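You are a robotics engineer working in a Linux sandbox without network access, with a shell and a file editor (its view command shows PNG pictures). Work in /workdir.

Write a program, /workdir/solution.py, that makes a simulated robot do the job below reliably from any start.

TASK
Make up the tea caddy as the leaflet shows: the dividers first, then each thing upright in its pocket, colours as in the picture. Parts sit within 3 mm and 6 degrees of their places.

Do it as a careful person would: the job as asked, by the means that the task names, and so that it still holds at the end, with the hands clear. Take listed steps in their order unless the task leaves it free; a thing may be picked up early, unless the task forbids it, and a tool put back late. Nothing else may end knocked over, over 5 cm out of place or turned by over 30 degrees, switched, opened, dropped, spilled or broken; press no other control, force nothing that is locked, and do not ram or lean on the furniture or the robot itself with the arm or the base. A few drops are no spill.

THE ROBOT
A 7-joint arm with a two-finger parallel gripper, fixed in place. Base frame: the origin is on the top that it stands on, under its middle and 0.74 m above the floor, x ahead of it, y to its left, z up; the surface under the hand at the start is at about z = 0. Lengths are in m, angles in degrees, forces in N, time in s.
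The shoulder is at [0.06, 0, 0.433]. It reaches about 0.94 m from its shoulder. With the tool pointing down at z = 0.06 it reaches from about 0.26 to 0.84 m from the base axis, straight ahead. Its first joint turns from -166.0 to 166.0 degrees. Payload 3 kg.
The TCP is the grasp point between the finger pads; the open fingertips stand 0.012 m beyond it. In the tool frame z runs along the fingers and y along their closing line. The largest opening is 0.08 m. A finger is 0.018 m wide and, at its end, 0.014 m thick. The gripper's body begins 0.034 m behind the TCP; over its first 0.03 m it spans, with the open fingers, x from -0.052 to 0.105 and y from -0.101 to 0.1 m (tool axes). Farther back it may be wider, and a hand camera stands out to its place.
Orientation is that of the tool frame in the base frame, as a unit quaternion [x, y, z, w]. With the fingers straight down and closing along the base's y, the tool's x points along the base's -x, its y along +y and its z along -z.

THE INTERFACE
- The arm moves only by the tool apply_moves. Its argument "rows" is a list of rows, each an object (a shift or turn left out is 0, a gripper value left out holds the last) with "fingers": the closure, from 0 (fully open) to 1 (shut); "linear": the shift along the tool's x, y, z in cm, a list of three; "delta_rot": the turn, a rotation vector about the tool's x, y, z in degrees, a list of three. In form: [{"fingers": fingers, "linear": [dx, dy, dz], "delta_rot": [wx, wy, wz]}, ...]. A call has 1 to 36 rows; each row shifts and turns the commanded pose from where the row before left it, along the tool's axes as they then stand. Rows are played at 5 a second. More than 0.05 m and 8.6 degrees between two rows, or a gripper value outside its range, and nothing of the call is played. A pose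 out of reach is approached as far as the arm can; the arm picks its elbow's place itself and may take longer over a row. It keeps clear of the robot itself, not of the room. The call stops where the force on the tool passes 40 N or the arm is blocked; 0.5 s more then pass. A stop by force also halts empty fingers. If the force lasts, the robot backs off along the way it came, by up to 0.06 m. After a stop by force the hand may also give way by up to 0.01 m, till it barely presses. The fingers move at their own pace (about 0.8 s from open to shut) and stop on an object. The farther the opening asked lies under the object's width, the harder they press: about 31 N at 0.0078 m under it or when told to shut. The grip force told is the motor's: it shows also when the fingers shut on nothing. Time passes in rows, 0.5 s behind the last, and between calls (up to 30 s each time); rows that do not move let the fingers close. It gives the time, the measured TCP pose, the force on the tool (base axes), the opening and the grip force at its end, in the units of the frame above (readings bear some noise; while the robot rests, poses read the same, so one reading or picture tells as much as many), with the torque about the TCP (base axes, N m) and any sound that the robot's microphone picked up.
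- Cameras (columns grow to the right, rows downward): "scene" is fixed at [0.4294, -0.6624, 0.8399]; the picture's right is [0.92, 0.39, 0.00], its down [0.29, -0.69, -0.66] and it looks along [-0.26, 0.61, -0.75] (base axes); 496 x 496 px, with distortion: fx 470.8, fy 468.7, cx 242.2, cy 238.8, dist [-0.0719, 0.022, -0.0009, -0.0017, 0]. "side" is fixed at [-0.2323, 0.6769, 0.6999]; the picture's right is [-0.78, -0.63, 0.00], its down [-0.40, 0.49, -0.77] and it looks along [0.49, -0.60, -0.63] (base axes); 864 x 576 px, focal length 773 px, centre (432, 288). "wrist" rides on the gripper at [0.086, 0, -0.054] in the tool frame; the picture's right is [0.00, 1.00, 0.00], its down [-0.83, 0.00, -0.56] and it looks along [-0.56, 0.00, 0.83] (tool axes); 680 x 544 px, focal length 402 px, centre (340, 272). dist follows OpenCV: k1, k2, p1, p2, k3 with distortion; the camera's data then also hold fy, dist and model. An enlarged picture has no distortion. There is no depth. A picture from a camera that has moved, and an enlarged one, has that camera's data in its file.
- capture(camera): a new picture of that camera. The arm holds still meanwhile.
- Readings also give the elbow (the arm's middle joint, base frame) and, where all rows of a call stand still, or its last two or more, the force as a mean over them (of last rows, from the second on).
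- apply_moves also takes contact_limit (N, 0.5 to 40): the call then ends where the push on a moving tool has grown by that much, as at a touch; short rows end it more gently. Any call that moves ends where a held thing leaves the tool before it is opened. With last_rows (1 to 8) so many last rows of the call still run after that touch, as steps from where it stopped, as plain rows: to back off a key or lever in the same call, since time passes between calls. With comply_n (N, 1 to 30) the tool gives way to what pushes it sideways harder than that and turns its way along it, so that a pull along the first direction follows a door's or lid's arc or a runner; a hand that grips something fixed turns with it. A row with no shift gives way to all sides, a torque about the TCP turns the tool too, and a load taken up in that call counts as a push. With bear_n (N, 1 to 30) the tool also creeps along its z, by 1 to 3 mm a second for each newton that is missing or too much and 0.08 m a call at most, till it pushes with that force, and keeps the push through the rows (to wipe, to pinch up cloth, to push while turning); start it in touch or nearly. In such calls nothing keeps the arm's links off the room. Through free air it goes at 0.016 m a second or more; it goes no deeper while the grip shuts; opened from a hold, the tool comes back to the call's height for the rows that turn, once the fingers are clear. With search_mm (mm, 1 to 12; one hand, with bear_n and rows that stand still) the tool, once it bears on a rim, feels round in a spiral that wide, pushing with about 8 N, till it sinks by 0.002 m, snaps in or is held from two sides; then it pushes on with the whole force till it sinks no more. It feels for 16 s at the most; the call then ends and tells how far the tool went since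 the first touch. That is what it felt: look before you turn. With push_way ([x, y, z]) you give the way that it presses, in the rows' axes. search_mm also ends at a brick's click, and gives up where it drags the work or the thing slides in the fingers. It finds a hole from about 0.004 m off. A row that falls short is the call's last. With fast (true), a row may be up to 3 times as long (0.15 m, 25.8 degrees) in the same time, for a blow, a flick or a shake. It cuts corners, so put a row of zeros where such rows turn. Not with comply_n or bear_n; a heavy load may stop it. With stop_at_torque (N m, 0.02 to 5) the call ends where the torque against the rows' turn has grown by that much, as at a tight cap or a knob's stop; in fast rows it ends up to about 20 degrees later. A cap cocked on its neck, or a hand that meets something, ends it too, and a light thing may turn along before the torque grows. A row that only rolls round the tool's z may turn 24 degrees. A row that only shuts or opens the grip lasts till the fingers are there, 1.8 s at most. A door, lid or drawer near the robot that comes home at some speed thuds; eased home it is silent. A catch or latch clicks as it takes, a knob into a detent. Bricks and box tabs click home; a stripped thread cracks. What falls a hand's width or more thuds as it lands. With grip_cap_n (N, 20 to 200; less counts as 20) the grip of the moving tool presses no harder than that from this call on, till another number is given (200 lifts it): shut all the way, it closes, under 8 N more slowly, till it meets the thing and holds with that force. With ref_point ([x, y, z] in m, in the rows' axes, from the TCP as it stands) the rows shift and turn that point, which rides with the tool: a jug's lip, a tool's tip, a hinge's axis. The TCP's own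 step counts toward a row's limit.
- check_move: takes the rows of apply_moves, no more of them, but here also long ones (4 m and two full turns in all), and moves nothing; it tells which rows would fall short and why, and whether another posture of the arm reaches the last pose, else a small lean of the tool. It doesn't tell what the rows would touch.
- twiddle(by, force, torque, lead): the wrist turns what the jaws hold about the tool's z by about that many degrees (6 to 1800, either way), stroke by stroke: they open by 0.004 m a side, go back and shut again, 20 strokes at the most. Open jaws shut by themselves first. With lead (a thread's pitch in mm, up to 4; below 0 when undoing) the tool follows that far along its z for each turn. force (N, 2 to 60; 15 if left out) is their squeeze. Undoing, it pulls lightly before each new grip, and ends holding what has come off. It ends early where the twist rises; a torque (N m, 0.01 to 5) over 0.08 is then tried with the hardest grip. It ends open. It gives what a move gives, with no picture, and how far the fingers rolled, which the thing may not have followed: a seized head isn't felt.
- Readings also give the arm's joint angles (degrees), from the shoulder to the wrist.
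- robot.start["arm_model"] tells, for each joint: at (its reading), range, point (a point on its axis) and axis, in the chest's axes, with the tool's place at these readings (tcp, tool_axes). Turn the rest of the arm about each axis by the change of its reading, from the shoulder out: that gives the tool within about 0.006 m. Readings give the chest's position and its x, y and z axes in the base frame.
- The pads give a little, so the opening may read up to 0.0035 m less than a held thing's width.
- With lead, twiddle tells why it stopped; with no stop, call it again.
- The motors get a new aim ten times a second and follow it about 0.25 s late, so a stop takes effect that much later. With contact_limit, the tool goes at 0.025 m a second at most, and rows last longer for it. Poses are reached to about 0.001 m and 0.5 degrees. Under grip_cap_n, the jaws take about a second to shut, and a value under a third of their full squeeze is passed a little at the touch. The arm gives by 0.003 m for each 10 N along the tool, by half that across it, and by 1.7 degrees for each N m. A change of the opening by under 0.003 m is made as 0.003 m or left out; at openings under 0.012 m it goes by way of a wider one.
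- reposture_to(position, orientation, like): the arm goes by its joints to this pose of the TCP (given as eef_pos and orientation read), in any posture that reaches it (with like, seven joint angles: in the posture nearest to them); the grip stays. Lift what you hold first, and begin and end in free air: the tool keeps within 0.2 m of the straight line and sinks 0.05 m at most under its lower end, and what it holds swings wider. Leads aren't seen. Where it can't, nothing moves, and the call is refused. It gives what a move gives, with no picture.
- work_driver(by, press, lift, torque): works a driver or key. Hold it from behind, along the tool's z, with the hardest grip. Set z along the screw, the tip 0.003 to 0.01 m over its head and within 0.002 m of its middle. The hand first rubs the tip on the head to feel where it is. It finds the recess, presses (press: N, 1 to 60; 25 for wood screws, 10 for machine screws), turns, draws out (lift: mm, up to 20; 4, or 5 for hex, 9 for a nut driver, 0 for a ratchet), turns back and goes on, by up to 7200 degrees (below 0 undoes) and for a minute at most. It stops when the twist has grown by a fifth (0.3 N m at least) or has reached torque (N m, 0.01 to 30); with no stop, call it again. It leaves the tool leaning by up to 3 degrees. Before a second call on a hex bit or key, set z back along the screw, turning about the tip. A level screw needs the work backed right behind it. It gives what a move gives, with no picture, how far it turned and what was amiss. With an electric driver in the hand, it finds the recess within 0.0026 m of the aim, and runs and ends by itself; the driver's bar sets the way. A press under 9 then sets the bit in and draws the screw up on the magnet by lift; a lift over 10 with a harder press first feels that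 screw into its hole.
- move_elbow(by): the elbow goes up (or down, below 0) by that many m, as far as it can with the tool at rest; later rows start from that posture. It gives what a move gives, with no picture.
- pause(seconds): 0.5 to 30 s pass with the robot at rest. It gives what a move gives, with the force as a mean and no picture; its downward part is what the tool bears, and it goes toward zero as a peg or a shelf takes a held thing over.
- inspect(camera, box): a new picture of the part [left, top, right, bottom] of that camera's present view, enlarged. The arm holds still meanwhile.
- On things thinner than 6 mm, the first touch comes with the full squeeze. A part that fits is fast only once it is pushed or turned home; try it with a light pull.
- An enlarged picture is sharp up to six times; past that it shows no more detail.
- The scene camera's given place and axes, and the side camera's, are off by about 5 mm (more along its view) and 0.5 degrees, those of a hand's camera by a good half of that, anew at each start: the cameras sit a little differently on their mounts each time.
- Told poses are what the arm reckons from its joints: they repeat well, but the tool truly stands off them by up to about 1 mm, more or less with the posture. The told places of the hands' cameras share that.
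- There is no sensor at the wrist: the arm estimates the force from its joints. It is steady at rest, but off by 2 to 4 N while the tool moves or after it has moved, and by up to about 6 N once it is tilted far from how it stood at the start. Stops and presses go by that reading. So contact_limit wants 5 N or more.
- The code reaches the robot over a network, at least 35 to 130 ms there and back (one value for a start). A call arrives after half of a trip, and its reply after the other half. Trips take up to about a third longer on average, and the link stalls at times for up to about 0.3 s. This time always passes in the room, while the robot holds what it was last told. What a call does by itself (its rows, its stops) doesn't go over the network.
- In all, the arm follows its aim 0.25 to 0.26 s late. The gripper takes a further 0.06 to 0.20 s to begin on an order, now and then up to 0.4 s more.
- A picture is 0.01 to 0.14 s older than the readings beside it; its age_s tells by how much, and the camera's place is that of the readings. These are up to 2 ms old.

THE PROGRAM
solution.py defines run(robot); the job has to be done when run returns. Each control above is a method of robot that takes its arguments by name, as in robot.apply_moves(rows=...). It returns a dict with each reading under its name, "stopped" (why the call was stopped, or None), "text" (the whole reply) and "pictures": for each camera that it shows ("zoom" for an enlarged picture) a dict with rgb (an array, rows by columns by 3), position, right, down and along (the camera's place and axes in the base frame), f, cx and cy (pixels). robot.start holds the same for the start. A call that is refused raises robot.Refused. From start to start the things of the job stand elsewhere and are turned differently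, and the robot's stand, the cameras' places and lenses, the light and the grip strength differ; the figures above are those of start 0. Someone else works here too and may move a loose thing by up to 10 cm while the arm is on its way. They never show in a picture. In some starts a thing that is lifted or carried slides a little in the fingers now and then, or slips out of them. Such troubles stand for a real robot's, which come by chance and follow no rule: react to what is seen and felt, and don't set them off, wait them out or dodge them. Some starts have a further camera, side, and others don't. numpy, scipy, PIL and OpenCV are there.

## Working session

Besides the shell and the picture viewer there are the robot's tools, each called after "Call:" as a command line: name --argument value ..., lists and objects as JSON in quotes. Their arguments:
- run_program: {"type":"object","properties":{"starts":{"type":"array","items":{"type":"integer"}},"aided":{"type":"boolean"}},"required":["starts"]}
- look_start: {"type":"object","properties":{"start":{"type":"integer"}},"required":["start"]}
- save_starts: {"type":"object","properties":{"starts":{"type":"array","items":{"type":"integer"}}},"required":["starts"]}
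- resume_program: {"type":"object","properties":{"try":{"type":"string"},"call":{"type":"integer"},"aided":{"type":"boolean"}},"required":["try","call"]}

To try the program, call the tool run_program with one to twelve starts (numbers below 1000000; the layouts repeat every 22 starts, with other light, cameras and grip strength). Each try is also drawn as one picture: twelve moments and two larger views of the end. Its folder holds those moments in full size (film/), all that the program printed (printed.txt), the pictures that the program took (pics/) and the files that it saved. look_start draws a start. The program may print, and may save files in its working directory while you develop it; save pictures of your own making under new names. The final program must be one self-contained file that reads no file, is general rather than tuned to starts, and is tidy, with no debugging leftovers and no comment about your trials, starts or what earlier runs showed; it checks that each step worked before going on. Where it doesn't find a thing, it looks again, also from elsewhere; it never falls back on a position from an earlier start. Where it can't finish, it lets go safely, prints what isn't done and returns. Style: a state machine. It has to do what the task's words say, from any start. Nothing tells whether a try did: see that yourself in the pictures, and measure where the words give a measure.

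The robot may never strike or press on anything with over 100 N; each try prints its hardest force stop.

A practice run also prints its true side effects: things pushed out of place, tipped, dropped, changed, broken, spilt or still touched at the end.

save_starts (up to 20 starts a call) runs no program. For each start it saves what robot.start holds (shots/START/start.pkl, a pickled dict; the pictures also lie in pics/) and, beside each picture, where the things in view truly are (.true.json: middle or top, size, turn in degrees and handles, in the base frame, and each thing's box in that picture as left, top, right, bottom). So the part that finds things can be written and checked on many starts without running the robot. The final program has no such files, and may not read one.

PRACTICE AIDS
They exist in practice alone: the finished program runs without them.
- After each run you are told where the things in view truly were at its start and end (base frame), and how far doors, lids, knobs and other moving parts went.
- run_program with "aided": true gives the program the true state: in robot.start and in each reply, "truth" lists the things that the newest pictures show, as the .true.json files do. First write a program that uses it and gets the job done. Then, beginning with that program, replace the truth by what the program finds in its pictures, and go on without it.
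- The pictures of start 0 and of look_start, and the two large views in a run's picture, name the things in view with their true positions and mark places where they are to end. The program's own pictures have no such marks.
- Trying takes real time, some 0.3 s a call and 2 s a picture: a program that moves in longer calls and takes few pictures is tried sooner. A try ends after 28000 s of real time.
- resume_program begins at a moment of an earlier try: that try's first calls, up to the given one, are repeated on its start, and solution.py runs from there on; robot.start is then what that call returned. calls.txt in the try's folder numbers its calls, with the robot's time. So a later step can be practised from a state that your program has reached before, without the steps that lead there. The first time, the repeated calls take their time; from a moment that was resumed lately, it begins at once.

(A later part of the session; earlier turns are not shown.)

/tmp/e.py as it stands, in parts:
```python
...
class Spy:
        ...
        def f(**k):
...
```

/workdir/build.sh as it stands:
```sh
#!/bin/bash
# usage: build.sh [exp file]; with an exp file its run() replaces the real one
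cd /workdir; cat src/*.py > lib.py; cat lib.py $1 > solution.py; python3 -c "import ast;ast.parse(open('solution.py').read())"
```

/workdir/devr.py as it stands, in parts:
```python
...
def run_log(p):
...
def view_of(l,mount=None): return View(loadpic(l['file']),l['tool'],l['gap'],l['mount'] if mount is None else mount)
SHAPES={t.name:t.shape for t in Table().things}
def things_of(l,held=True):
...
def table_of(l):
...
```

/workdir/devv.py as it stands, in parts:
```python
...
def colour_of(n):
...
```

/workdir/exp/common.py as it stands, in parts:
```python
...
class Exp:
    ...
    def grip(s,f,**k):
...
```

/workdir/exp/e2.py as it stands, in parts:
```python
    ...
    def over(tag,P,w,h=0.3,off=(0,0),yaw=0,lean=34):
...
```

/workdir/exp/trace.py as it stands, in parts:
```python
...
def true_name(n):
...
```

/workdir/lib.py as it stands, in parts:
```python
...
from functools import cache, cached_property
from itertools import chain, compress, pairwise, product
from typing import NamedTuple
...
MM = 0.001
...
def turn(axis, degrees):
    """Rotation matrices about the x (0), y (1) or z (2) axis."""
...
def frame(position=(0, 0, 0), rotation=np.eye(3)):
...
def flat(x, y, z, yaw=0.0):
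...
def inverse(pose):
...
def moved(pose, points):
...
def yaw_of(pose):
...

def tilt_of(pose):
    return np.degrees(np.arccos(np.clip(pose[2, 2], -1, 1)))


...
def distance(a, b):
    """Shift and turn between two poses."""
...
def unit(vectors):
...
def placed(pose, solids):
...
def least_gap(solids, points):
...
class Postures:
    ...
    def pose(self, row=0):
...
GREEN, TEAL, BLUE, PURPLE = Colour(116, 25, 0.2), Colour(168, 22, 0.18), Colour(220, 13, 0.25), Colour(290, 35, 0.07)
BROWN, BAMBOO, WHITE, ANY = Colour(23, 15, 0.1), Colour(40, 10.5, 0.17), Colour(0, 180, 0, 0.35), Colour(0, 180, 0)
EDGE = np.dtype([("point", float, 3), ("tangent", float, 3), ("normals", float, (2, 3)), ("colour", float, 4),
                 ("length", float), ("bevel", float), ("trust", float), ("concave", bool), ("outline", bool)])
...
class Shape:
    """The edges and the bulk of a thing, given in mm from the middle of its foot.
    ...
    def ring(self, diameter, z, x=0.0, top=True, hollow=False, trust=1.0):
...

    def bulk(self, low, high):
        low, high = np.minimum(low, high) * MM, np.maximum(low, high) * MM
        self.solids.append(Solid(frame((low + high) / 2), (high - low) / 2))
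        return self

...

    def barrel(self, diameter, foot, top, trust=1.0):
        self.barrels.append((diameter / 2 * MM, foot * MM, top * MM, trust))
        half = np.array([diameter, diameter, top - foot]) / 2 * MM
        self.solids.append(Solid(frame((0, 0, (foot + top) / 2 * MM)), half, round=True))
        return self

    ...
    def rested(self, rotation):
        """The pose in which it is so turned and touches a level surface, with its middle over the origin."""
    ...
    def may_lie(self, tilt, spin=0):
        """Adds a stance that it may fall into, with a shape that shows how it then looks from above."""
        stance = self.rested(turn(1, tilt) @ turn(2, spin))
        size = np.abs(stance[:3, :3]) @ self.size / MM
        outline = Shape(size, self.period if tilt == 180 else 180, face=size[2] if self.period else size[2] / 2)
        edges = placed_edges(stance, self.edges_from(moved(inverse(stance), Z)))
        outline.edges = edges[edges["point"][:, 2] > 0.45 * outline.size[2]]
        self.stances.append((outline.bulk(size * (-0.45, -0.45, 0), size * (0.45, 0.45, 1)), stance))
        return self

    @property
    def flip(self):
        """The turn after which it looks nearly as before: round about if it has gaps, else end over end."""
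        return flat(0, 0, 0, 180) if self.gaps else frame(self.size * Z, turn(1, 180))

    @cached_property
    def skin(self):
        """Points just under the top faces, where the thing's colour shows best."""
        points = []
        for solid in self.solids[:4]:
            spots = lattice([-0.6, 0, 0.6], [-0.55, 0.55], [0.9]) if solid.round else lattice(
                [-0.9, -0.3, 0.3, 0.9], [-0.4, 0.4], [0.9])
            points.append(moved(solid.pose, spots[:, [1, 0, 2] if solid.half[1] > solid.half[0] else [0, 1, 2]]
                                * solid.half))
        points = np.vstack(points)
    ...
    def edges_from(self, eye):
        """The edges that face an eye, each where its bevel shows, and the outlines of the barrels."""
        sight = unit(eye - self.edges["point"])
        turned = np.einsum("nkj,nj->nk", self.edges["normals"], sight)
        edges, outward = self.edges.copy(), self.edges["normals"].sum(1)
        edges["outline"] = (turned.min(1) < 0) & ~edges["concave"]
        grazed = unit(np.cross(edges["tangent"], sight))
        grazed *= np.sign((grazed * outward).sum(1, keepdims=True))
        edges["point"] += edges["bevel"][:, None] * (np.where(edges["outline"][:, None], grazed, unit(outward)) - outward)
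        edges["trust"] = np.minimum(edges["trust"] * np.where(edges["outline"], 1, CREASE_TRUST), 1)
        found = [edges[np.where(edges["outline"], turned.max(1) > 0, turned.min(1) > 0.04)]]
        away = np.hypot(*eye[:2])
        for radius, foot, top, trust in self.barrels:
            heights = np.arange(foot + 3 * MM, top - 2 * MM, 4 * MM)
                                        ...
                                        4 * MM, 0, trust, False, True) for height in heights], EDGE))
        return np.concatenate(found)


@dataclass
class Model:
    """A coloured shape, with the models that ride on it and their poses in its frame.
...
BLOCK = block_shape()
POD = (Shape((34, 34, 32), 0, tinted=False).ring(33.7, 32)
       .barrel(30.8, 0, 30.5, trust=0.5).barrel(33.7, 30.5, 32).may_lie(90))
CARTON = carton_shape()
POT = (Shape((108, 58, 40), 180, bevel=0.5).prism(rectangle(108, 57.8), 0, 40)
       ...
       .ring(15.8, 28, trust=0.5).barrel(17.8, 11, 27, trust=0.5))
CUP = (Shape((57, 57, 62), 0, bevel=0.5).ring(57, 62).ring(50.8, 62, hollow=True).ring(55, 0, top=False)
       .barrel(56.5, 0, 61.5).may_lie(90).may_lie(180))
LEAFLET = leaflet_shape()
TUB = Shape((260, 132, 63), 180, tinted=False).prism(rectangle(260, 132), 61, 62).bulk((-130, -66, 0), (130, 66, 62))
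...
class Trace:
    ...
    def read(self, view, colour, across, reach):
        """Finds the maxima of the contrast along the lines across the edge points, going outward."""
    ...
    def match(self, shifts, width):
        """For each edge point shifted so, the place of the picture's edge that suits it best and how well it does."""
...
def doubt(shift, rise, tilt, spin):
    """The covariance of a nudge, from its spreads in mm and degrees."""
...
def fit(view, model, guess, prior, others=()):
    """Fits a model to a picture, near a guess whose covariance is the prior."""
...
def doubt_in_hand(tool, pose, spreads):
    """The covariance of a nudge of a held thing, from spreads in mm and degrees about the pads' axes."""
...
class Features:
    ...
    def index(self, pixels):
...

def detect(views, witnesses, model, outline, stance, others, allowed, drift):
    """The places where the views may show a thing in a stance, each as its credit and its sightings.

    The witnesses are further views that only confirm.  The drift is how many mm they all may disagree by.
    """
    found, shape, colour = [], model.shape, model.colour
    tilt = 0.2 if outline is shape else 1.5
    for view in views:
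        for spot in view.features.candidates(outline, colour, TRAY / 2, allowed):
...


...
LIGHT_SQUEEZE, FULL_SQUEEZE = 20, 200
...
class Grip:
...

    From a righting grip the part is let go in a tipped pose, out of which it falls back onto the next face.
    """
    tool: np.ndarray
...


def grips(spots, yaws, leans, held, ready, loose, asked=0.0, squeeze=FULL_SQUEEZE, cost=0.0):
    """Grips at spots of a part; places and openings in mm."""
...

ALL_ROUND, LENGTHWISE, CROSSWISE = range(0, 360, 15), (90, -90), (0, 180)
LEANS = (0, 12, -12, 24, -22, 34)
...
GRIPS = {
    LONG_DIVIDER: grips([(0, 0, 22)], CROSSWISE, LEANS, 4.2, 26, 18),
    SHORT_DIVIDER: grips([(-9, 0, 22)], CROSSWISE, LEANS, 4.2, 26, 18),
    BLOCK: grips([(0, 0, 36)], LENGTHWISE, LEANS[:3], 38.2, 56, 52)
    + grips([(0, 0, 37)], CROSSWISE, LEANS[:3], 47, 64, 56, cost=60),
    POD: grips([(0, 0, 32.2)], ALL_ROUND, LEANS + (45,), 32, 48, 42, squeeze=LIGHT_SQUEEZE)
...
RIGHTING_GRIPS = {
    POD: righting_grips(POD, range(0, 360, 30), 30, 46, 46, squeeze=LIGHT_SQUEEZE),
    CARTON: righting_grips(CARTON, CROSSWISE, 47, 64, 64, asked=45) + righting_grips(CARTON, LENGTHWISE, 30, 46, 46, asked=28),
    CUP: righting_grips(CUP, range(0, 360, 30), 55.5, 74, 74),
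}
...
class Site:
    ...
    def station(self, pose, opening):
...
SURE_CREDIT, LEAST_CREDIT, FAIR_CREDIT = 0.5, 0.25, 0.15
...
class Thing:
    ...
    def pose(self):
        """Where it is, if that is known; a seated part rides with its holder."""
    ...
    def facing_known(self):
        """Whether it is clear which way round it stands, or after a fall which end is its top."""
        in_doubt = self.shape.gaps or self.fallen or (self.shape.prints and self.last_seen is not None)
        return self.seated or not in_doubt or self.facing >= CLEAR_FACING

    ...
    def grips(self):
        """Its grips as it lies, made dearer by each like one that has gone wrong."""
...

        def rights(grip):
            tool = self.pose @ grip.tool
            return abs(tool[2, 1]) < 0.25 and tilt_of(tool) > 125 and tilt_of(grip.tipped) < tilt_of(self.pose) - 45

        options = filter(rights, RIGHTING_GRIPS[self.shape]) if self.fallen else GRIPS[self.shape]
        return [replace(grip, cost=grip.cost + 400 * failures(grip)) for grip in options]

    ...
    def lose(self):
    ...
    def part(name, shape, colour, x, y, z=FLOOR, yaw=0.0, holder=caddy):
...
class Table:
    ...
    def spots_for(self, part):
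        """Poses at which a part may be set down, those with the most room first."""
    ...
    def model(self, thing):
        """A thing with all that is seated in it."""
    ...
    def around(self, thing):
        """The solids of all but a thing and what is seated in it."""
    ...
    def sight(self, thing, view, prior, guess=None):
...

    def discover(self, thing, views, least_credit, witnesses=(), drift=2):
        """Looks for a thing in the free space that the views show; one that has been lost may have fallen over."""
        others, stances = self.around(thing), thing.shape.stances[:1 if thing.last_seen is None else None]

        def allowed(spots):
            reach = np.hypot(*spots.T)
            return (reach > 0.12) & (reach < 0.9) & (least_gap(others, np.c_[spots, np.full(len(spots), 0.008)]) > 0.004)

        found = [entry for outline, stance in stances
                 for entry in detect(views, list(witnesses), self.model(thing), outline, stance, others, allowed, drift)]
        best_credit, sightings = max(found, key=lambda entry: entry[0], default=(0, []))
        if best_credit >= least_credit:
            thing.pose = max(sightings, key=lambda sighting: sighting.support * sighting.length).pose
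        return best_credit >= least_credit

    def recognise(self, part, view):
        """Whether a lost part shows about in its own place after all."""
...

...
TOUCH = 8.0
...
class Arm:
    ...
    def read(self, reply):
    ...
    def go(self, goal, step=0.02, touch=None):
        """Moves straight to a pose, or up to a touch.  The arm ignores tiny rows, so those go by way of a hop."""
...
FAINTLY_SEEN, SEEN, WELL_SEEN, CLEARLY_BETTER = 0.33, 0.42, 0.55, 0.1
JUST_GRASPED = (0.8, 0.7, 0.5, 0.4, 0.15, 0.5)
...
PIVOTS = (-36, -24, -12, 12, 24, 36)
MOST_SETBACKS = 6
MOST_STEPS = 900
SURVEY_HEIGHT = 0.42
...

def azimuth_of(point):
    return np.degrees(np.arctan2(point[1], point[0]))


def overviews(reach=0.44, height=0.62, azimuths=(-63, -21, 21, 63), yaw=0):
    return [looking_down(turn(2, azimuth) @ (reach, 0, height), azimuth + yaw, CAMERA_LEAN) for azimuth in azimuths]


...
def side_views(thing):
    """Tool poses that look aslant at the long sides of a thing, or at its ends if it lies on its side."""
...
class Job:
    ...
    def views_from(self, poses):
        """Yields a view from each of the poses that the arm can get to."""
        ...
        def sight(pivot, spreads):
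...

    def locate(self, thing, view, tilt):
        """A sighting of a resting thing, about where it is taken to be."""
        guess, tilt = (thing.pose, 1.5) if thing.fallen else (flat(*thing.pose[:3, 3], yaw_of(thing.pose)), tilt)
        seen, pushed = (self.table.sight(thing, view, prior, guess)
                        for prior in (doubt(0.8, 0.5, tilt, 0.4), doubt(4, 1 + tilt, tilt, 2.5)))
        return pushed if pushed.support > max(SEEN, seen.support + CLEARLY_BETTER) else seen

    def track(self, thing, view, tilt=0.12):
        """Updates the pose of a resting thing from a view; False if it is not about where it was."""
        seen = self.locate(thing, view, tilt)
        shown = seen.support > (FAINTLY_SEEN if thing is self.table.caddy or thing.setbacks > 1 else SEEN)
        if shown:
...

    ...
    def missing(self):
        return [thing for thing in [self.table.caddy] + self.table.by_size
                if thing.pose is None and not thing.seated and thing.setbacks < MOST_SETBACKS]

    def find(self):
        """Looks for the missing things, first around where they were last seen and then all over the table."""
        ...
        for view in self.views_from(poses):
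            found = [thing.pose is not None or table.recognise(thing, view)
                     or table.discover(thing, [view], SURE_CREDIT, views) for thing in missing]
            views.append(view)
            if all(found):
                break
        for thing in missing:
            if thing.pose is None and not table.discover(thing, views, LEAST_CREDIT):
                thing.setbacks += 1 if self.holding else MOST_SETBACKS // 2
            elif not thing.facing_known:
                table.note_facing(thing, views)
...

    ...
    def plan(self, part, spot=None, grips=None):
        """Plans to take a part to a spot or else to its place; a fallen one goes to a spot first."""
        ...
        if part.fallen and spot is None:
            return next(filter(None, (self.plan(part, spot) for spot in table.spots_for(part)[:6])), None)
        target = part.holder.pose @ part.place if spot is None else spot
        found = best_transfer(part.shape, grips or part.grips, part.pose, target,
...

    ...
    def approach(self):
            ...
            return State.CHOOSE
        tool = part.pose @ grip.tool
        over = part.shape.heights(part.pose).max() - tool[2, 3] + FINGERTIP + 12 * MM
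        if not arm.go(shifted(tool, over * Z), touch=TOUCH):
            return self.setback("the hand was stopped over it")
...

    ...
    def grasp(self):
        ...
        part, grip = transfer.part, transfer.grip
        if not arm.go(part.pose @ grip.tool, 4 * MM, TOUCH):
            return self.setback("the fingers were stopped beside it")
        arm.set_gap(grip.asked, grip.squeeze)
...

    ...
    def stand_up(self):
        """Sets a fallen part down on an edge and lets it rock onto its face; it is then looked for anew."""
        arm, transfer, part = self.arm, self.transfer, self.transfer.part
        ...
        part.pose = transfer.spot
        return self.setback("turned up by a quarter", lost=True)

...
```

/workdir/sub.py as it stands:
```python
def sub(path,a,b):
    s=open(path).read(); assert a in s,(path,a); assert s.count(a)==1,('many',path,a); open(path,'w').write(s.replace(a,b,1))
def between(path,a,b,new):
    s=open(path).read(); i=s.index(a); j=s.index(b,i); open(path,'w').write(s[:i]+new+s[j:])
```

View /workdir/v/s.png

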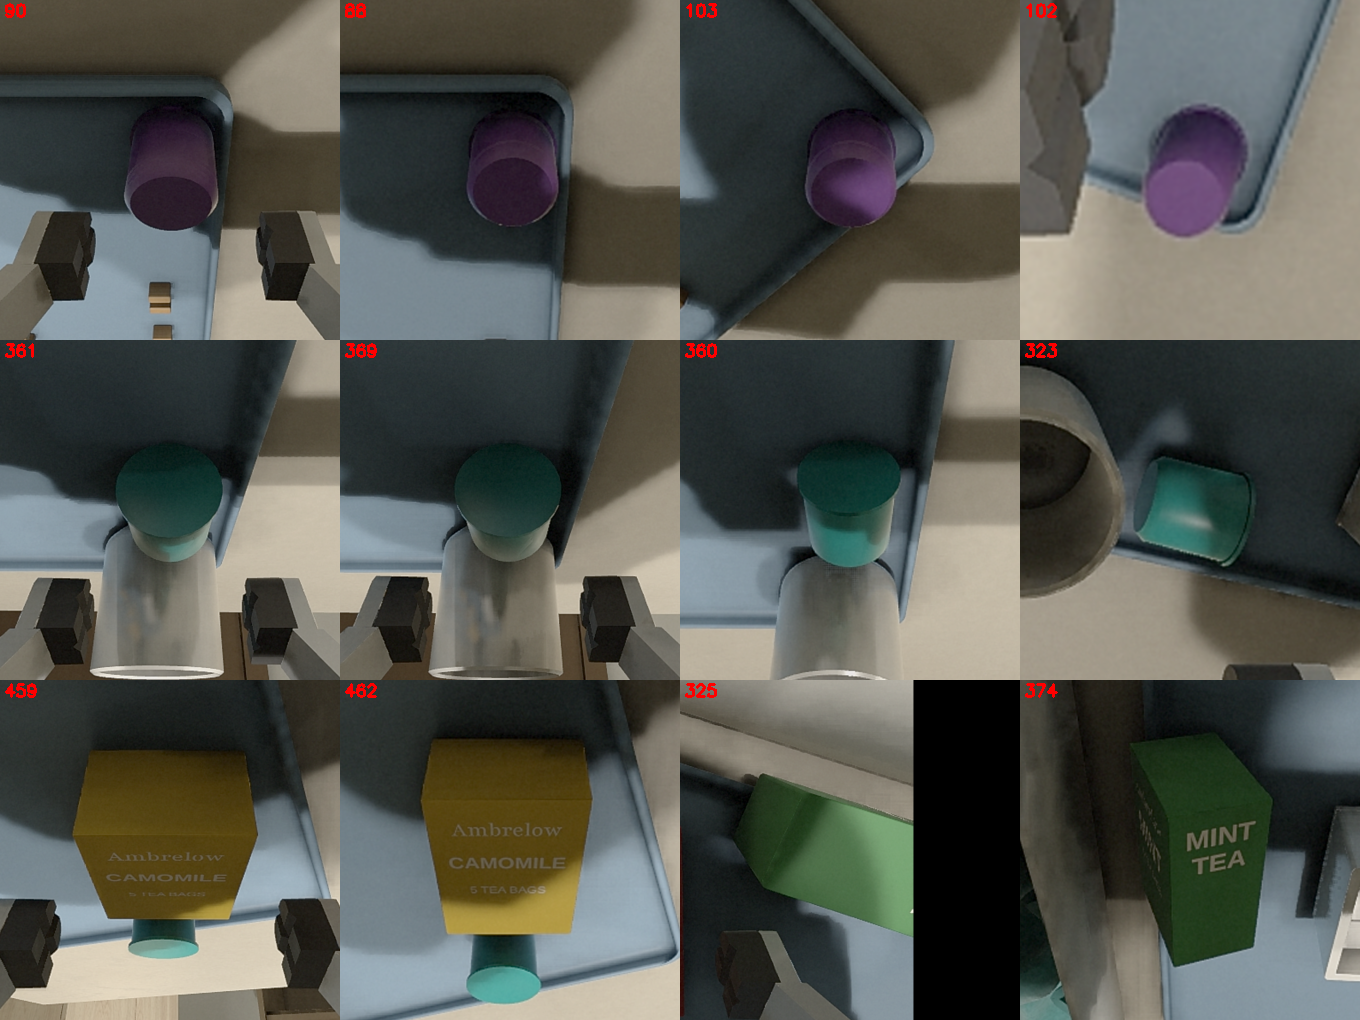

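```bash
cd /workdir && python3 - <<'EOF'
from sub import *
H,K,S,V,D,P,T,J=['src/'+n+'.py' for n in '00_head 10_kin 20_shapes 30_vision 40_detect 50_plan 60_parts 80_job'.split()]
sub(S,'''    def barrel(self, diameter, foot, top, trust=1.0):
        self.barrels.append((diameter / 2 * MM, foot * MM, top * MM, trust))
        half = np.array([diameter, diameter, top - foot]) / 2 * MM
''','''    def barrel(self, diameter, foot, top, trust=1.0, taper=0.0):
        """A cylinder whose diameter shrinks by the taper toward its foot."""
        heights = np.arange(foot + 3, top - 2, 4)
        radii = (diameter - taper * (top - heights) / (top - foot)) / 2
        self.barrels += [(radius * MM, height * MM, trust) for radius, height in zip(radii, heights)]
        half = np.array([diameter - taper / 2, diameter - taper / 2, top - foot]) / 2 * MM
''')
between(S,'        away = np.hypot(*eye[:2])','        return np.concatenate(found)\n\n\n@dataclass','''        away, azimuth = np.hypot(*eye[:2]), np.arctan2(eye[1], eye[0])
        for (radius, height, trust), side in product(self.barrels, (-1, 1)):
            if away > 1.3 * radius:
                outward = turn(2, np.degrees(azimuth + side * np.arccos(radius / away))) @ X
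                found.append(np.array([(radius * outward + height * Z, Z, (outward, outward), ANY,
                                        4 * MM, 0, trust, False, True)], EDGE))
''')
EOF
./build.sh; python3 - <<'EOF'
from crop import *
import itertools
def cup(top,taper,foot,bev):
    s=Shape((57,57,62),0,bevel=0.5).ring(57,62).ring(50.8,62,hollow=True); s.bevel=bev*MM; s.ring(foot,0,top=False); return s.barrel(top,0,61.5,taper=taper)
S=[]
L=run_log('runs/028_start113')
P=frame((0.284,-0.253,0.031),turn(2,-95)@turn(1,88))@frame((0,0,-0.031))
for k in (144,145,146): S.append((view_of(L[k]),P,doubt(1.5,1.5,1.5,2),[x for n,s_,Q in things_of(L[k]) for x in placed(Q,s_.solids)]))
for run in ('runs/028_start114','runs/028_start115','runs/029_start8'):
    L=run_log(run); n=0
    for k,l in L.items():
        if l['part'] and 'cup' in l['part'] and l['in_hand'] is None and l['poses'][l['part']] is not None and l['poses'][l['part']][2,3]<0.007 and n<4:
            n+=1; S.append((view_of(l),l['poses'][l['part']],doubt(1,1,0.2,1),[x for m,s_,Q in things_of(l) if m!=l['part'] for x in placed(Q,s_.solids)]))
print(len(S))
for par in [(56.5,0,55,0.5),(57,3,54,3),(57,4,53,3),(57,3,54,6),(57,4,53,6),(57,2,55,6),(57,3,54,8),(56.5,3,53.5,6),(57.5,4,53.5,6)]:
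    m=Model(cup(*par),WHITE); r=np.array([fit(v,m,P,pr,o).support for v,P,pr,o in S]); print(par,r[:3],r[3:].mean().round(3),r[3:].min().round(2))
def pod(foot,under,tr=0.5):
    s=Shape((34,34,32),0,tinted=False).ring(33.7,32).ring(foot,0,top=False)
    if under: s.ring(33.7,under,top=False,trust=tr)
    return s.barrel(30.8,0,30.5,trust=0.5).barrel(33.7,30.5,32)
L=run_log('runs/029_start8'); S=[(view_of(L[k]),frame((0.179,0.573,0.036),turn(1,180))) for k in (85,86,87,88,90,102,103,105)]
for par in [(24,0),(25,0),(26,0),(27,0),(25,31),(26,31),(26,30.5)]:
    m=Model(pod(*par),PURPLE); print(par,np.array([fit(v,m,P,doubt(1.5,1.5,0.5,1)).support for v,P in S]),'as upright',np.array([fit(v,m,P@POD.flip,doubt(1.5,1.5,0.5,1)).support for v,P in S]))
EOF
```

```text
15
(56.5, 0, 55, 0.5) [0.68 0.64 0.68] 0.658 0.52
(57, 3, 54, 3) [0.77 0.74 0.76] 0.691 0.56
(57, 4, 53, 3) [0.78 0.76 0.77] 0.601 0.48
(57, 3, 54, 6) [0.78 0.77 0.78] 0.684 0.56
(57, 4, 53, 6) [0.79 0.79 0.78] 0.601 0.48
(57, 2, 55, 6) [0.77 0.74 0.77] 0.775 0.64
(57, 3, 54, 8) [0.78 0.77 0.78] 0.673 0.54
(56.5, 3, 53.5, 6) [0.78 0.78 0.77] 0.612 0.5
(57.5, 4, 53.5, 6) [0.79 0.79 0.79] 0.652 0.53
(24, 0) [0.5  0.53 0.6  0.52 0.55 0.63 0.53 0.66] as upright [0.58 0.61 0.57 0.43 0.43 0.51 0.45 0.41]
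(25, 0) [0.52 0.59 0.59 0.54 0.59 0.72 0.59 0.81] as upright [0.58 0.61 0.57 0.43 0.43 0.51 0.45 0.41]
(26, 0) [0.59 0.63 0.58 0.64 0.68 0.76 0.65 0.88] as upright [0.58 0.61 0.57 0.43 0.43 0.51 0.45 0.41]
(27, 0) [0.6  0.68 0.63 0.6  0.6  0.75 0.64 0.75] as upright [0.58 0.61 0.57 0.43 0.43 0.51 0.45 0.41]
(25, 31) [0.51 0.61 0.56 0.51 0.56 0.72 0.58 0.77] as upright [0.53 0.59 0.49 0.4  0.37 0.45 0.39 0.34]
(26, 31) [0.55 0.64 0.58 0.6  0.64 0.76 0.65 0.84] as upright [0.53 0.59 0.49 0.4  0.37 0.45 0.39 0.34]
(26, 30.5) [0.55 0.65 0.58 0.6  0.63 0.75 0.65 0.84] as upright [0.53 0.59 0.49 0.39 0.37 0.45 0.39 0.35]
```

```bash
cd /workdir && python3 - <<'EOF'
from crop import *
def cup(top,taper,foot,bev):
    s=Shape((57,57,62),0,bevel=0.5).ring(57,62).ring(50.8,62,hollow=True); s.bevel=bev*MM; s.ring(foot,0,top=False); return s.barrel(top,0,61.5,taper=taper)
def pod(foot,under,tr=0.5):
    s=Shape((34,34,32),0,tinted=False).ring(33.7,32).ring(foot,0,top=False)
    if under: s.ring(33.7,under,top=False,trust=tr)
    return s.barrel(30.8,0,30.5,trust=0.5).barrel(33.7,30.5,32)
def samples(word,runs):
    S=[]
    for run in runs:
        for k,l in run_log(run).items():
            n=l['part']
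            if not n or n.split()[-1]!=word or l['poses'][n] is None: continue
            held=l['in_hand'] is not None; P=l['tool']@l['in_hand'] if held else l['poses'][n]
            if not held and P[2,3]>0.007: continue
            tn='tea cup' if word=='cup' else n.split()[0]
            c=[t['centre'] for t in l['truth'] if tn in t['name'] and np.linalg.norm(moved(P,SHAPES[n].size*Z/2)-t['centre'])<0.005]
            if c: S.append((view_of(l),P,doubt_in_hand(l['tool'],P,JUST_GRASPED) if held else doubt(0.8,0.5,0.12,0.4),[] if held else [x for m,s_,Q in things_of(l) if m!=n for x in placed(Q,s_.solids)],c[0],held,colour_of(n)))
    return S
def rate(shape,S):
    F=[fit(v,Model(shape,col),P,pr,o) for v,P,pr,o,c,h,col in S]; held=np.array([s[5] for s in S]); sup=np.array([f.support for f in F])
    e=np.array([(moved(f.pose,shape.size*Z/2)-s[4])@np.c_[unit(s[0].tool[:3,0]*(1,1,0)),unit(s[0].tool[:3,1]*(1,1,0)),Z] for f,s in zip(F,S)])*1000
    return ' | '.join('sup %.2f min %.2f bias %s sd %s'%(sup[m].mean(),sup[m].min(),e[m].mean(0),e[m].std(0)) for m in (~held,held))
R=['runs/028_start114','runs/028_start115','runs/027_start110','runs/027_start112','runs/027_start116']
S=samples('cup',R); print(len(S))
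for par in [(56.5,0,55,0.5),(57,2,55,6),(57,1.5,55.5,6),(57,2.5,54.5,6),(57.4,2.4,55,6),(57,2,55,4),(57,2,55,8)]: print(par,rate(cup(*par),S))
S=samples('pod',R); print(len(S))
for par in [(26.4,0),(26.4,31),(26.4,31,0.3),(26.4,30.5)]: print(par,rate(pod(*par),S))
EOF
```

```text
60
(56.5, 0, 55, 0.5) sup 0.64 min 0.52 bias [-0.76 -0.41 -0.46] sd [0.95 1.05 0.65] | sup 0.55 min 0.40 bias [-0.54 -0.26 -0.43] sd [1.   1.1  0.62]
(57, 2, 55, 6) sup 0.75 min 0.60 bias [-0.35 -0.41 -0.12] sd [1.03 1.04 0.65] | sup 0.68 min 0.45 bias [-0.1  -0.28 -0.17] sd [1.04 1.1  0.62]
(57, 1.5, 55.5, 6) sup 0.76 min 0.63 bias [-0.6  -0.41 -0.31] sd [1.   1.05 0.63] | sup 0.69 min 0.46 bias [-0.4  -0.28 -0.34] sd [1.04 1.1  0.62]
(57, 2.5, 54.5, 6) sup 0.70 min 0.52 bias [-0.14 -0.4   0.04] sd [1.01 1.03 0.66] | sup 0.64 min 0.43 bias [ 0.13 -0.28 -0.04] sd [1.06 1.09 0.63]
(57.4, 2.4, 55, 6) sup 0.74 min 0.59 bias [-0.43 -0.41 -0.21] sd [1.01 1.04 0.64] | sup 0.68 min 0.45 bias [-0.21 -0.28 -0.25] sd [1.04 1.1  0.62]
(57, 2, 55, 4) sup 0.69 min 0.56 bias [-0.53 -0.41 -0.24] sd [0.99 1.04 0.64] | sup 0.62 min 0.43 bias [-0.24 -0.28 -0.25] sd [1.03 1.09 0.64]
(57, 2, 55, 8) sup 0.73 min 0.56 bias [-0.17 -0.41 -0.  ] sd [1.02 1.04 0.65] | sup 0.68 min 0.45 bias [ 0.05 -0.28 -0.1 ] sd [1.04 1.1  0.61]
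91
(26.4, 0) sup 0.80 min 0.64 bias [-0.63 -0.5  -0.75] sd [1.2  1.06 0.79] | sup 0.80 min 0.50 bias [-0.61 -0.31 -0.68] sd [1.   1.   0.55]
(26.4, 31) sup 0.74 min 0.57 bias [-0.71 -0.5  -0.81] sd [1.15 1.06 0.74] | sup 0.69 min 0.46 bias [-0.56 -0.32 -0.67] sd [0.97 1.   0.58]
(26.4, 31, 0.3) sup 0.76 min 0.60 bias [-0.67 -0.5  -0.78] sd [1.17 1.06 0.76] | sup 0.73 min 0.47 bias [-0.57 -0.31 -0.67] sd [0.98 1.   0.57]
(26.4, 30.5) sup 0.73 min 0.55 bias [-0.7  -0.5  -0.81] sd [1.15 1.06 0.76] | sup 0.71 min 0.46 bias [-0.62 -0.31 -0.7 ] sd [0.98 1.   0.57]
```

```bash
cd /workdir && python3 - <<'EOF'
from sub import *
H,K,S,V,D,P,T,J=['src/'+n+'.py' for n in '00_head 10_kin 20_shapes 30_vision 40_detect 50_plan 60_parts 80_job'.split()]
sub(S,'''    def bulk(self, low, high):''','''    def rounded(self, bevel):
        """Sets the radius of the edges that are added from here on."""
        self.bevel = bevel * MM
        return self

    def bulk(self, low, high):''')
between(S,'CUP = (Shape','LEAFLET = ','''CUP = (Shape((57, 57, 62), 0, bevel=0.5).ring(57, 62).ring(50.8, 62, hollow=True).barrel(57, 0, 61.5, taper=2)
       .rounded(6).ring(55, 0, top=False).may_lie(90).may_lie(180))
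''')
between(S,'POD = (Shape','CARTON = ','''POD = (Shape((34, 34, 32), 0, tinted=False).ring(33.7, 32).ring(26.4, 0, top=False)
       .barrel(30.8, 0, 30.5, trust=0.5).barrel(33.7, 30.5, 32).may_lie(90).may_lie(180))
''')
EOF
./build.sh; python3 - <<'EOF'
from crop import *
def pod(sh,tr=0.5):
    s=Shape((34,34,32),0,tinted=False).ring(33.7,32).ring(26.4,0,top=False)
    if sh: s.ring(30.8,sh,top=False,trust=tr)
    return s.barrel(30.8,0,30.5,trust=0.5).barrel(33.7,30.5,32)
L=run_log('runs/029_start8'); S=[(view_of(L[k]),frame((0.179,0.573,0.036),turn(1,180)),PURPLE) for k in (85,86,87,88,90,102,103,105)]
U=[]
for run in ['runs/028_start114','runs/027_start110']:
  for k,l in run_log(run).items():
    n=l['part']
    if n and n.endswith('pod') and l['in_hand'] is None and l['poses'][n] is not None and l['poses'][n][2,3]<0.007: U.append((view_of(l),l['poses'][n],colour_of(n)))
for par in [(0,),(6,),(7,),(8,),(7,0.3)]:
    for Q in (S,U):
        print(par,np.array([fit(v,Model(pod(*par),c),P,doubt(1.5,1.5,0.5,1)).support for v,P,c in Q]),'flip',np.array([fit(v,Model(pod(*par),c),P@POD.flip,doubt(1.5,1.5,2,2)).support for v,P,c in Q]))
EOF
```

```text
(0,) [0.58 0.65 0.62 0.64 0.66 0.77 0.65 0.85] flip [0.56 0.62 0.55 0.53 0.47 0.5  0.46 0.45]
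(0,) [0.76 0.79 0.95 0.91 0.84 0.82 0.87 0.8  0.91 0.86 0.86 0.72] flip [0.39 0.33 0.36 0.39 0.4  0.34 0.37 0.35 0.35 0.33 0.35 0.22]
(6,) [0.51 0.6  0.55 0.61 0.62 0.75 0.64 0.82] flip [0.55 0.64 0.5  0.5  0.44 0.49 0.48 0.36]
(6,) [0.76 0.66 0.85 0.79 0.81 0.7  0.75 0.65 0.77 0.68 0.81 0.64] flip [0.39 0.34 0.37 0.38 0.38 0.37 0.38 0.35 0.36 0.32 0.36 0.24]
(7,) [0.51 0.61 0.55 0.62 0.63 0.75 0.64 0.83] flip [0.55 0.63 0.49 0.57 0.4  0.46 0.44 0.38]
(7,) [0.71 0.65 0.82 0.78 0.78 0.69 0.73 0.65 0.74 0.68 0.81 0.62] flip [0.39 0.34 0.37 0.38 0.38 0.37 0.37 0.34 0.35 0.32 0.36 0.23]
(8,) [0.51 0.61 0.55 0.64 0.63 0.75 0.65 0.82] flip [0.55 0.63 0.49 0.58 0.39 0.45 0.44 0.35]
(8,) [0.68 0.65 0.81 0.78 0.75 0.69 0.73 0.66 0.74 0.68 0.8  0.63] flip [0.39 0.32 0.37 0.38 0.38 0.36 0.37 0.33 0.34 0.32 0.36 0.21]
(7, 0.3) [0.54 0.63 0.58 0.63 0.64 0.76 0.65 0.84] flip [0.54 0.6  0.48 0.57 0.42 0.45 0.44 0.4 ]
(7, 0.3) [0.73 0.7  0.86 0.83 0.8  0.74 0.78 0.7  0.8  0.73 0.82 0.66] flip [0.39 0.34 0.36 0.38 0.39 0.33 0.37 0.34 0.36 0.32 0.36 0.22]
```

```bash
cd /workdir && python3 - <<'EOF'
from sub import *
H,K,S,V,D,P,T,J=['src/'+n+'.py' for n in '00_head 10_kin 20_shapes 30_vision 40_detect 50_plan 60_parts 80_job'.split()]
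sub(P,'''    From a righting grip the part is let go in a tipped pose, out of which it falls back onto the next face.
''','''    A fallen part is let go in a tipped pose: as it lay, or on an edge from which it rocks onto the next face.
''')
sub(P,'''ALL_ROUND, LENGTHWISE, CROSSWISE =''','''def shifting_grips(shape, pose):
    """Shallow grips from above that carry a fallen part as it lies."""
    middle, found = moved(pose, shape.size * Z / 2), []
    level = middle[2] + 8 * MM if not shape.period else shape.heights(pose).max() + 3 * MM
    for axis in range(3 if shape.period else 2):
        width, yaw = shape.size[axis] / MM - (3 if shape is POD else 1), azimuth_of(pose[:3, axis])
        if abs(pose[2, axis]) < 0.5:
            found += grips([np.r_[middle[:2], level] / MM], (yaw - 90, yaw + 90), LEANS[:4], width,
                           width + 15, width + 15, width - 2.5, LIGHT_SQUEEZE, cost=600)
    return [replace(grip, tool=inverse(pose) @ grip.tool, tipped=shape.rested(pose[:3, :3])) for grip in found]


ALL_ROUND, LENGTHWISE, CROSSWISE =''')
s=open(J).read(); i=s.index('def azimuth_of'); j=s.index('def overviews'); az=s[i:j]; open(J,'w').write(s[:i]+s[j:])
sub(H,'def tilt_of(pose)',az+'def tilt_of(pose)')
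sub(T,'''        """Whether it is clear which way round it stands, or after a fall which end is its top."""
        in_doubt = self.shape.gaps or self.fallen or (self.shape.prints and self.last_seen is not None)
''','''        """Whether it is clear which way round it stands, or after a fall which end is its top."""
        in_doubt = self.shape.gaps or len(self.stances) > 1
''')
sub(T,'''    @property
    def fallen(self):''','''    @property
    def stances(self):
        """The ways it may rest: only one that has been lost may have fallen over."""
        return self.shape.stances[:1 if self.last_seen is None else None]

    @property
    def fallen(self):''')
sub(T,'abs(tool[2, 1]) < 0.25 and','abs(tool[2, 1]) < 0.17 and')
sub(T,'''        options = filter(rights, RIGHTING_GRIPS[self.shape]) if self.fallen else GRIPS[self.shape]
''','''        options = GRIPS[self.shape]
        if self.fallen:
            options = list(filter(rights, RIGHTING_GRIPS[self.shape])) + shifting_grips(self.shape, self.pose)
''')
between(T,'    def discover','    def recognise','''    def discover(self, thing, views, least_credit, witnesses=(), drift=2):
        """Looks for a thing in the free space that the views show; one that has been lost may lie askew."""
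        others, tilt = self.around(thing), 0.2 if thing.last_seen is None or thing is self.caddy else 3

        def allowed(spots):
            reach = np.hypot(*spots.T)
            return (reach > 0.12) & (reach < 0.9) & (least_gap(others, np.c_[spots, np.full(len(spots), 0.008)]) > 0.004)

        found = [entry for stance in thing.stances
                 for entry in detect(views, list(witnesses), self.model(thing), *stance, others, allowed, tilt, drift)]
        best_credit, sightings = max(found, key=lambda entry: entry[0], default=(0, []))
        if best_credit >= least_credit:
            thing.pose = max(sightings, key=lambda sighting: sighting.support * sighting.length).pose
        return best_credit >= least_credit

''')
sub(D,'others, allowed, drift):','others, allowed, tilt, drift):')
sub(D,'''    tilt = 0.2 if outline is shape else 1.5
''','')
sub(D,'''    The witnesses are further views that only confirm.  The drift is how many mm they all may disagree by.
''','''    The witnesses are further views that only confirm.  The tilt is how many degrees it may be out of its
    stance, and the drift how many mm the views may disagree by.
''')
between(J,'    def locate','    def track','''    def locate(self, thing, view, tilt):
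        """A sighting of a resting thing, about where it is taken to be."""
        if tilt_of(thing.pose) > ASKEW:
            guess, priors = thing.pose, (doubt(0.8, 0.8, 1.5, 1), doubt(4, 3, 7, 4))
        else:
            guess = flat(*thing.pose[:3, 3], yaw_of(thing.pose))
            priors = doubt(0.8, 0.5, tilt, 0.4), doubt(4, 1 + tilt, tilt, 2.5)
        seen, pushed = (self.table.sight(thing, view, prior, guess) for prior in priors)
        return pushed if pushed.support > max(SEEN, seen.support + CLEARLY_BETTER) else seen

''')
sub(J,'MOST_SETBACKS = 6\n','ASKEW = 7\nMOST_SETBACKS = 8\n')
sub(J,'and not thing.seated and thing.setbacks < MOST_SETBACKS]','and not thing.seated and thing.setbacks <= MOST_SETBACKS]')
sub(J,'''            return next(filter(None, (self.plan(part, spot) for spot in table.spots_for(part)[:6])), None)
''','''            transfers = filter(None, (self.plan(part, spot) for spot in table.spots_for(part)[:5]))
            return min(transfers, key=lambda transfer: transfer.station.costs.min(), default=None)
''')
sub(J,'''        if not arm.go(part.pose @ grip.tool, 4 * MM, TOUCH):
''','''        tool = part.pose @ grip.tool
        if not (arm.go(tool, 4 * MM, TOUCH) or (part.fallen and distance(arm.pose, tool)[0] < 5 * MM)):
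''')
sub(J,'"turned up by a quarter"','"set down, to be gripped anew"')
sub(J,'''"""Sets a fallen part down on an edge and lets it rock onto its face; it is then looked for anew."""''','''"""Sets a fallen part down, tipped as its grip has it, and lets go; it is then looked for anew."""''')
EOF
./build.sh; cat > tfall.py <<'EOF'
from crop import *
import re,sys,lib
exec(open('exp/trace.py').read().split('class Spy')[0])
def episodes(run):
    L=run_log(run); lines=open(run+'/printed.txt').read().split('\n'); out=[]; name=None
    for i,l in enumerate(lines):
        m=re.match(r'DROP (.*) axis',l)
        if m: name=m[1]
        m=re.match(r'FIND .*#(\d+) ',l)
        if m and name:
            c=int(m[1]); ks=[k for k in L if L[k]['call']>c][:3]; prev=L[ks[0]-1] if ks[0]-1 in L else L[ks[0]-2]
            out.append((name,ks,prev['tool'][:3,3])); name=None
    return L,out
if __name__=='__main__':
  for run in sys.argv[1:]:
    L,E=episodes(run)
    for name,ks,last in E:
        ks=[k for k in ks if L[k]['poses'][name] is None] or ks[:1]
        T=table_of(L[ks[0]]); th=[t for t in T.parts if t.name==name][0]; th.lose(); th.last_seen=last; V=[view_of(L[k]) for k in ks]
        tr=min([t for k in ks for t in L[k]['truth'] if t['name']==true_name(name)],key=lambda t:np.linalg.norm(t['centre']-last),default=None)
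        others=T.around(th); al=lambda s:(np.hypot(*s.T)>0.12)&(least_gap(others,np.c_[s,np.full(len(s),0.008)])>0.004)
        res=[(c,i,g) for i,st in enumerate(th.stances) for c,g in detect(V,[],T.model(th),*st,others,al,3,2)]
        res.sort(key=lambda r:-r[0])
        best=lambda g:max(g,key=lambda s:s.support*s.length).pose
        print(name,len(V),'true tilt',tr and tr['tilt'],' '.join('[%.2f st%d t%.0f e%.0f]'%(c,i,tilt_of(best(g)),np.linalg.norm(moved(best(g),th.shape.size*Z/2)-tr['centre'])*1000) for c,i,g in res[:4] if c>0.08))
EOF
python3 tfall.py runs/029*
```

```text
purple pod 2 true tilt 0 [1.05 st0 t1 e2]
gold pod 2 true tilt 180 [0.67 st2 t177 e2] [0.51 st0 t1 e377] [0.41 st0 t1 e380] [0.29 st0 t3 e407]
teal pod 2 true tilt 87 [0.61 st1 t89 e2] [0.23 st0 t1 e5]
red carton 2 true tilt 90 [0.95 st1 t87 e0] [0.94 st1 t92 e3] [0.29 st0 t1 e20] [0.22 st2 t89 e18]
yellow carton 1 true tilt 90 [0.59 st1 t91 e3] [0.11 st1 t88 e12] [0.09 st1 t90 e12]
blue carton 2 true tilt 90 [0.59 st1 t89 e2] [0.22 st0 t2 e17] [0.20 st0 t2 e21] [0.17 st0 t2 e17]
green carton 3 true tilt 86 [1.15 st2 t88 e6] [1.11 st0 t2 e10] [0.45 st2 t87 e5] [0.31 st0 t1 e4]
left cup 3 true tilt 45 [0.66 st2 t173 e13] [0.22 st1 t88 e200] [0.10 st1 t93 e201]
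right cup 2 true tilt 0 [0.87 st1 t92 e77] [0.72 st0 t1 e1] [0.56 st2 t179 e2] [0.53 st1 t90 e221]
gold pod 1 true tilt 0 [0.63 st0 t1 e2] [0.39 st0 t0 e279]
purple pod 3 true tilt 180 [1.11 st2 t176 e4] [0.57 st0 t0 e3] [0.53 st0 t8 e3] [0.45 st0 t1 e2]
teal pod 3 true tilt 87 [1.13 st1 t99 e4] [1.00 st1 t88 e2] [0.10 st2 t175 e5]
red carton 1 true tilt 90 [0.53 st1 t90 e3] [0.24 st0 t2 e16] [0.12 st0 t3 e20] [0.12 st2 t92 e10]
yellow carton 1 true tilt 90 [0.53 st1 t90 e3] [0.18 st0 t2 e21] [0.14 st2 t91 e10] [0.14 st2 t89 e10]
blue carton 2 true tilt 0 [0.90 st0 t1 e2] [0.40 st0 t7 e4] [0.21 st2 t84 e7]
green carton 3 true tilt 90 [0.83 st2 t96 e15] [0.66 st0 t6 e10] [0.61 st0 t6 e10] [0.59 st0 t5 e10]
left cup 2 true tilt 0 [0.71 st2 t175 e3] [0.69 st0 t2 e2] [0.50 st2 t175 e2] [0.24 st0 t8 e5]
right cup 2 true tilt 0 [0.78 st0 t1 e2] [0.70 st0 t2 e2] [0.62 st0 t3 e3] [0.41 st2 t177 e2]
```

```bash
cd /workdir && python3 - <<'EOF'
from sub import *
H,K,S,V,D,P,T,J=['src/'+n+'.py' for n in '00_head 10_kin 20_shapes 30_vision 40_detect 50_plan 60_parts 80_job'.split()]
sub(J,'''            found = [thing.pose is not None or table.recognise(thing, view)
                     or table.discover(thing, [view], SURE_CREDIT, views) for thing in missing]
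            views.append(view)
            if all(found):
                break
''','''            views.append(view)
            for thing in missing:
                if thing.pose is None and not table.recognise(thing, view):
                    self.search(thing, view, views)
            if all(thing.pose is not None for thing in missing):
                break
''')
sub(J,'''    def find(self):''','''    def search(self, thing, view, views):
        """Looks for a thing in the newest of the views; how it rests is settled by adding two from its sides."""
        if self.table.discover(thing, [view], SURE_CREDIT, views) and len(thing.stances) > 1:
            views += islice(self.views_from(side_views(thing)), 2)
            thing.pose = None
            self.table.discover(thing, views[-5:], SURE_CREDIT, views[:-5])

    def find(self):''')
sub(H,'compress, pairwise','compress, islice, pairwise')
EOF
sed -i 's/DROP_TILT, DROP_RISE = .*/DROP_TILT, DROP_RISE = (20, 50), 0.0/' exp/drop.py; cat exp/trace.py exp/drop.py > /tmp/e.py; ./build.sh /tmp/e.py
```

```text
(no output)
```

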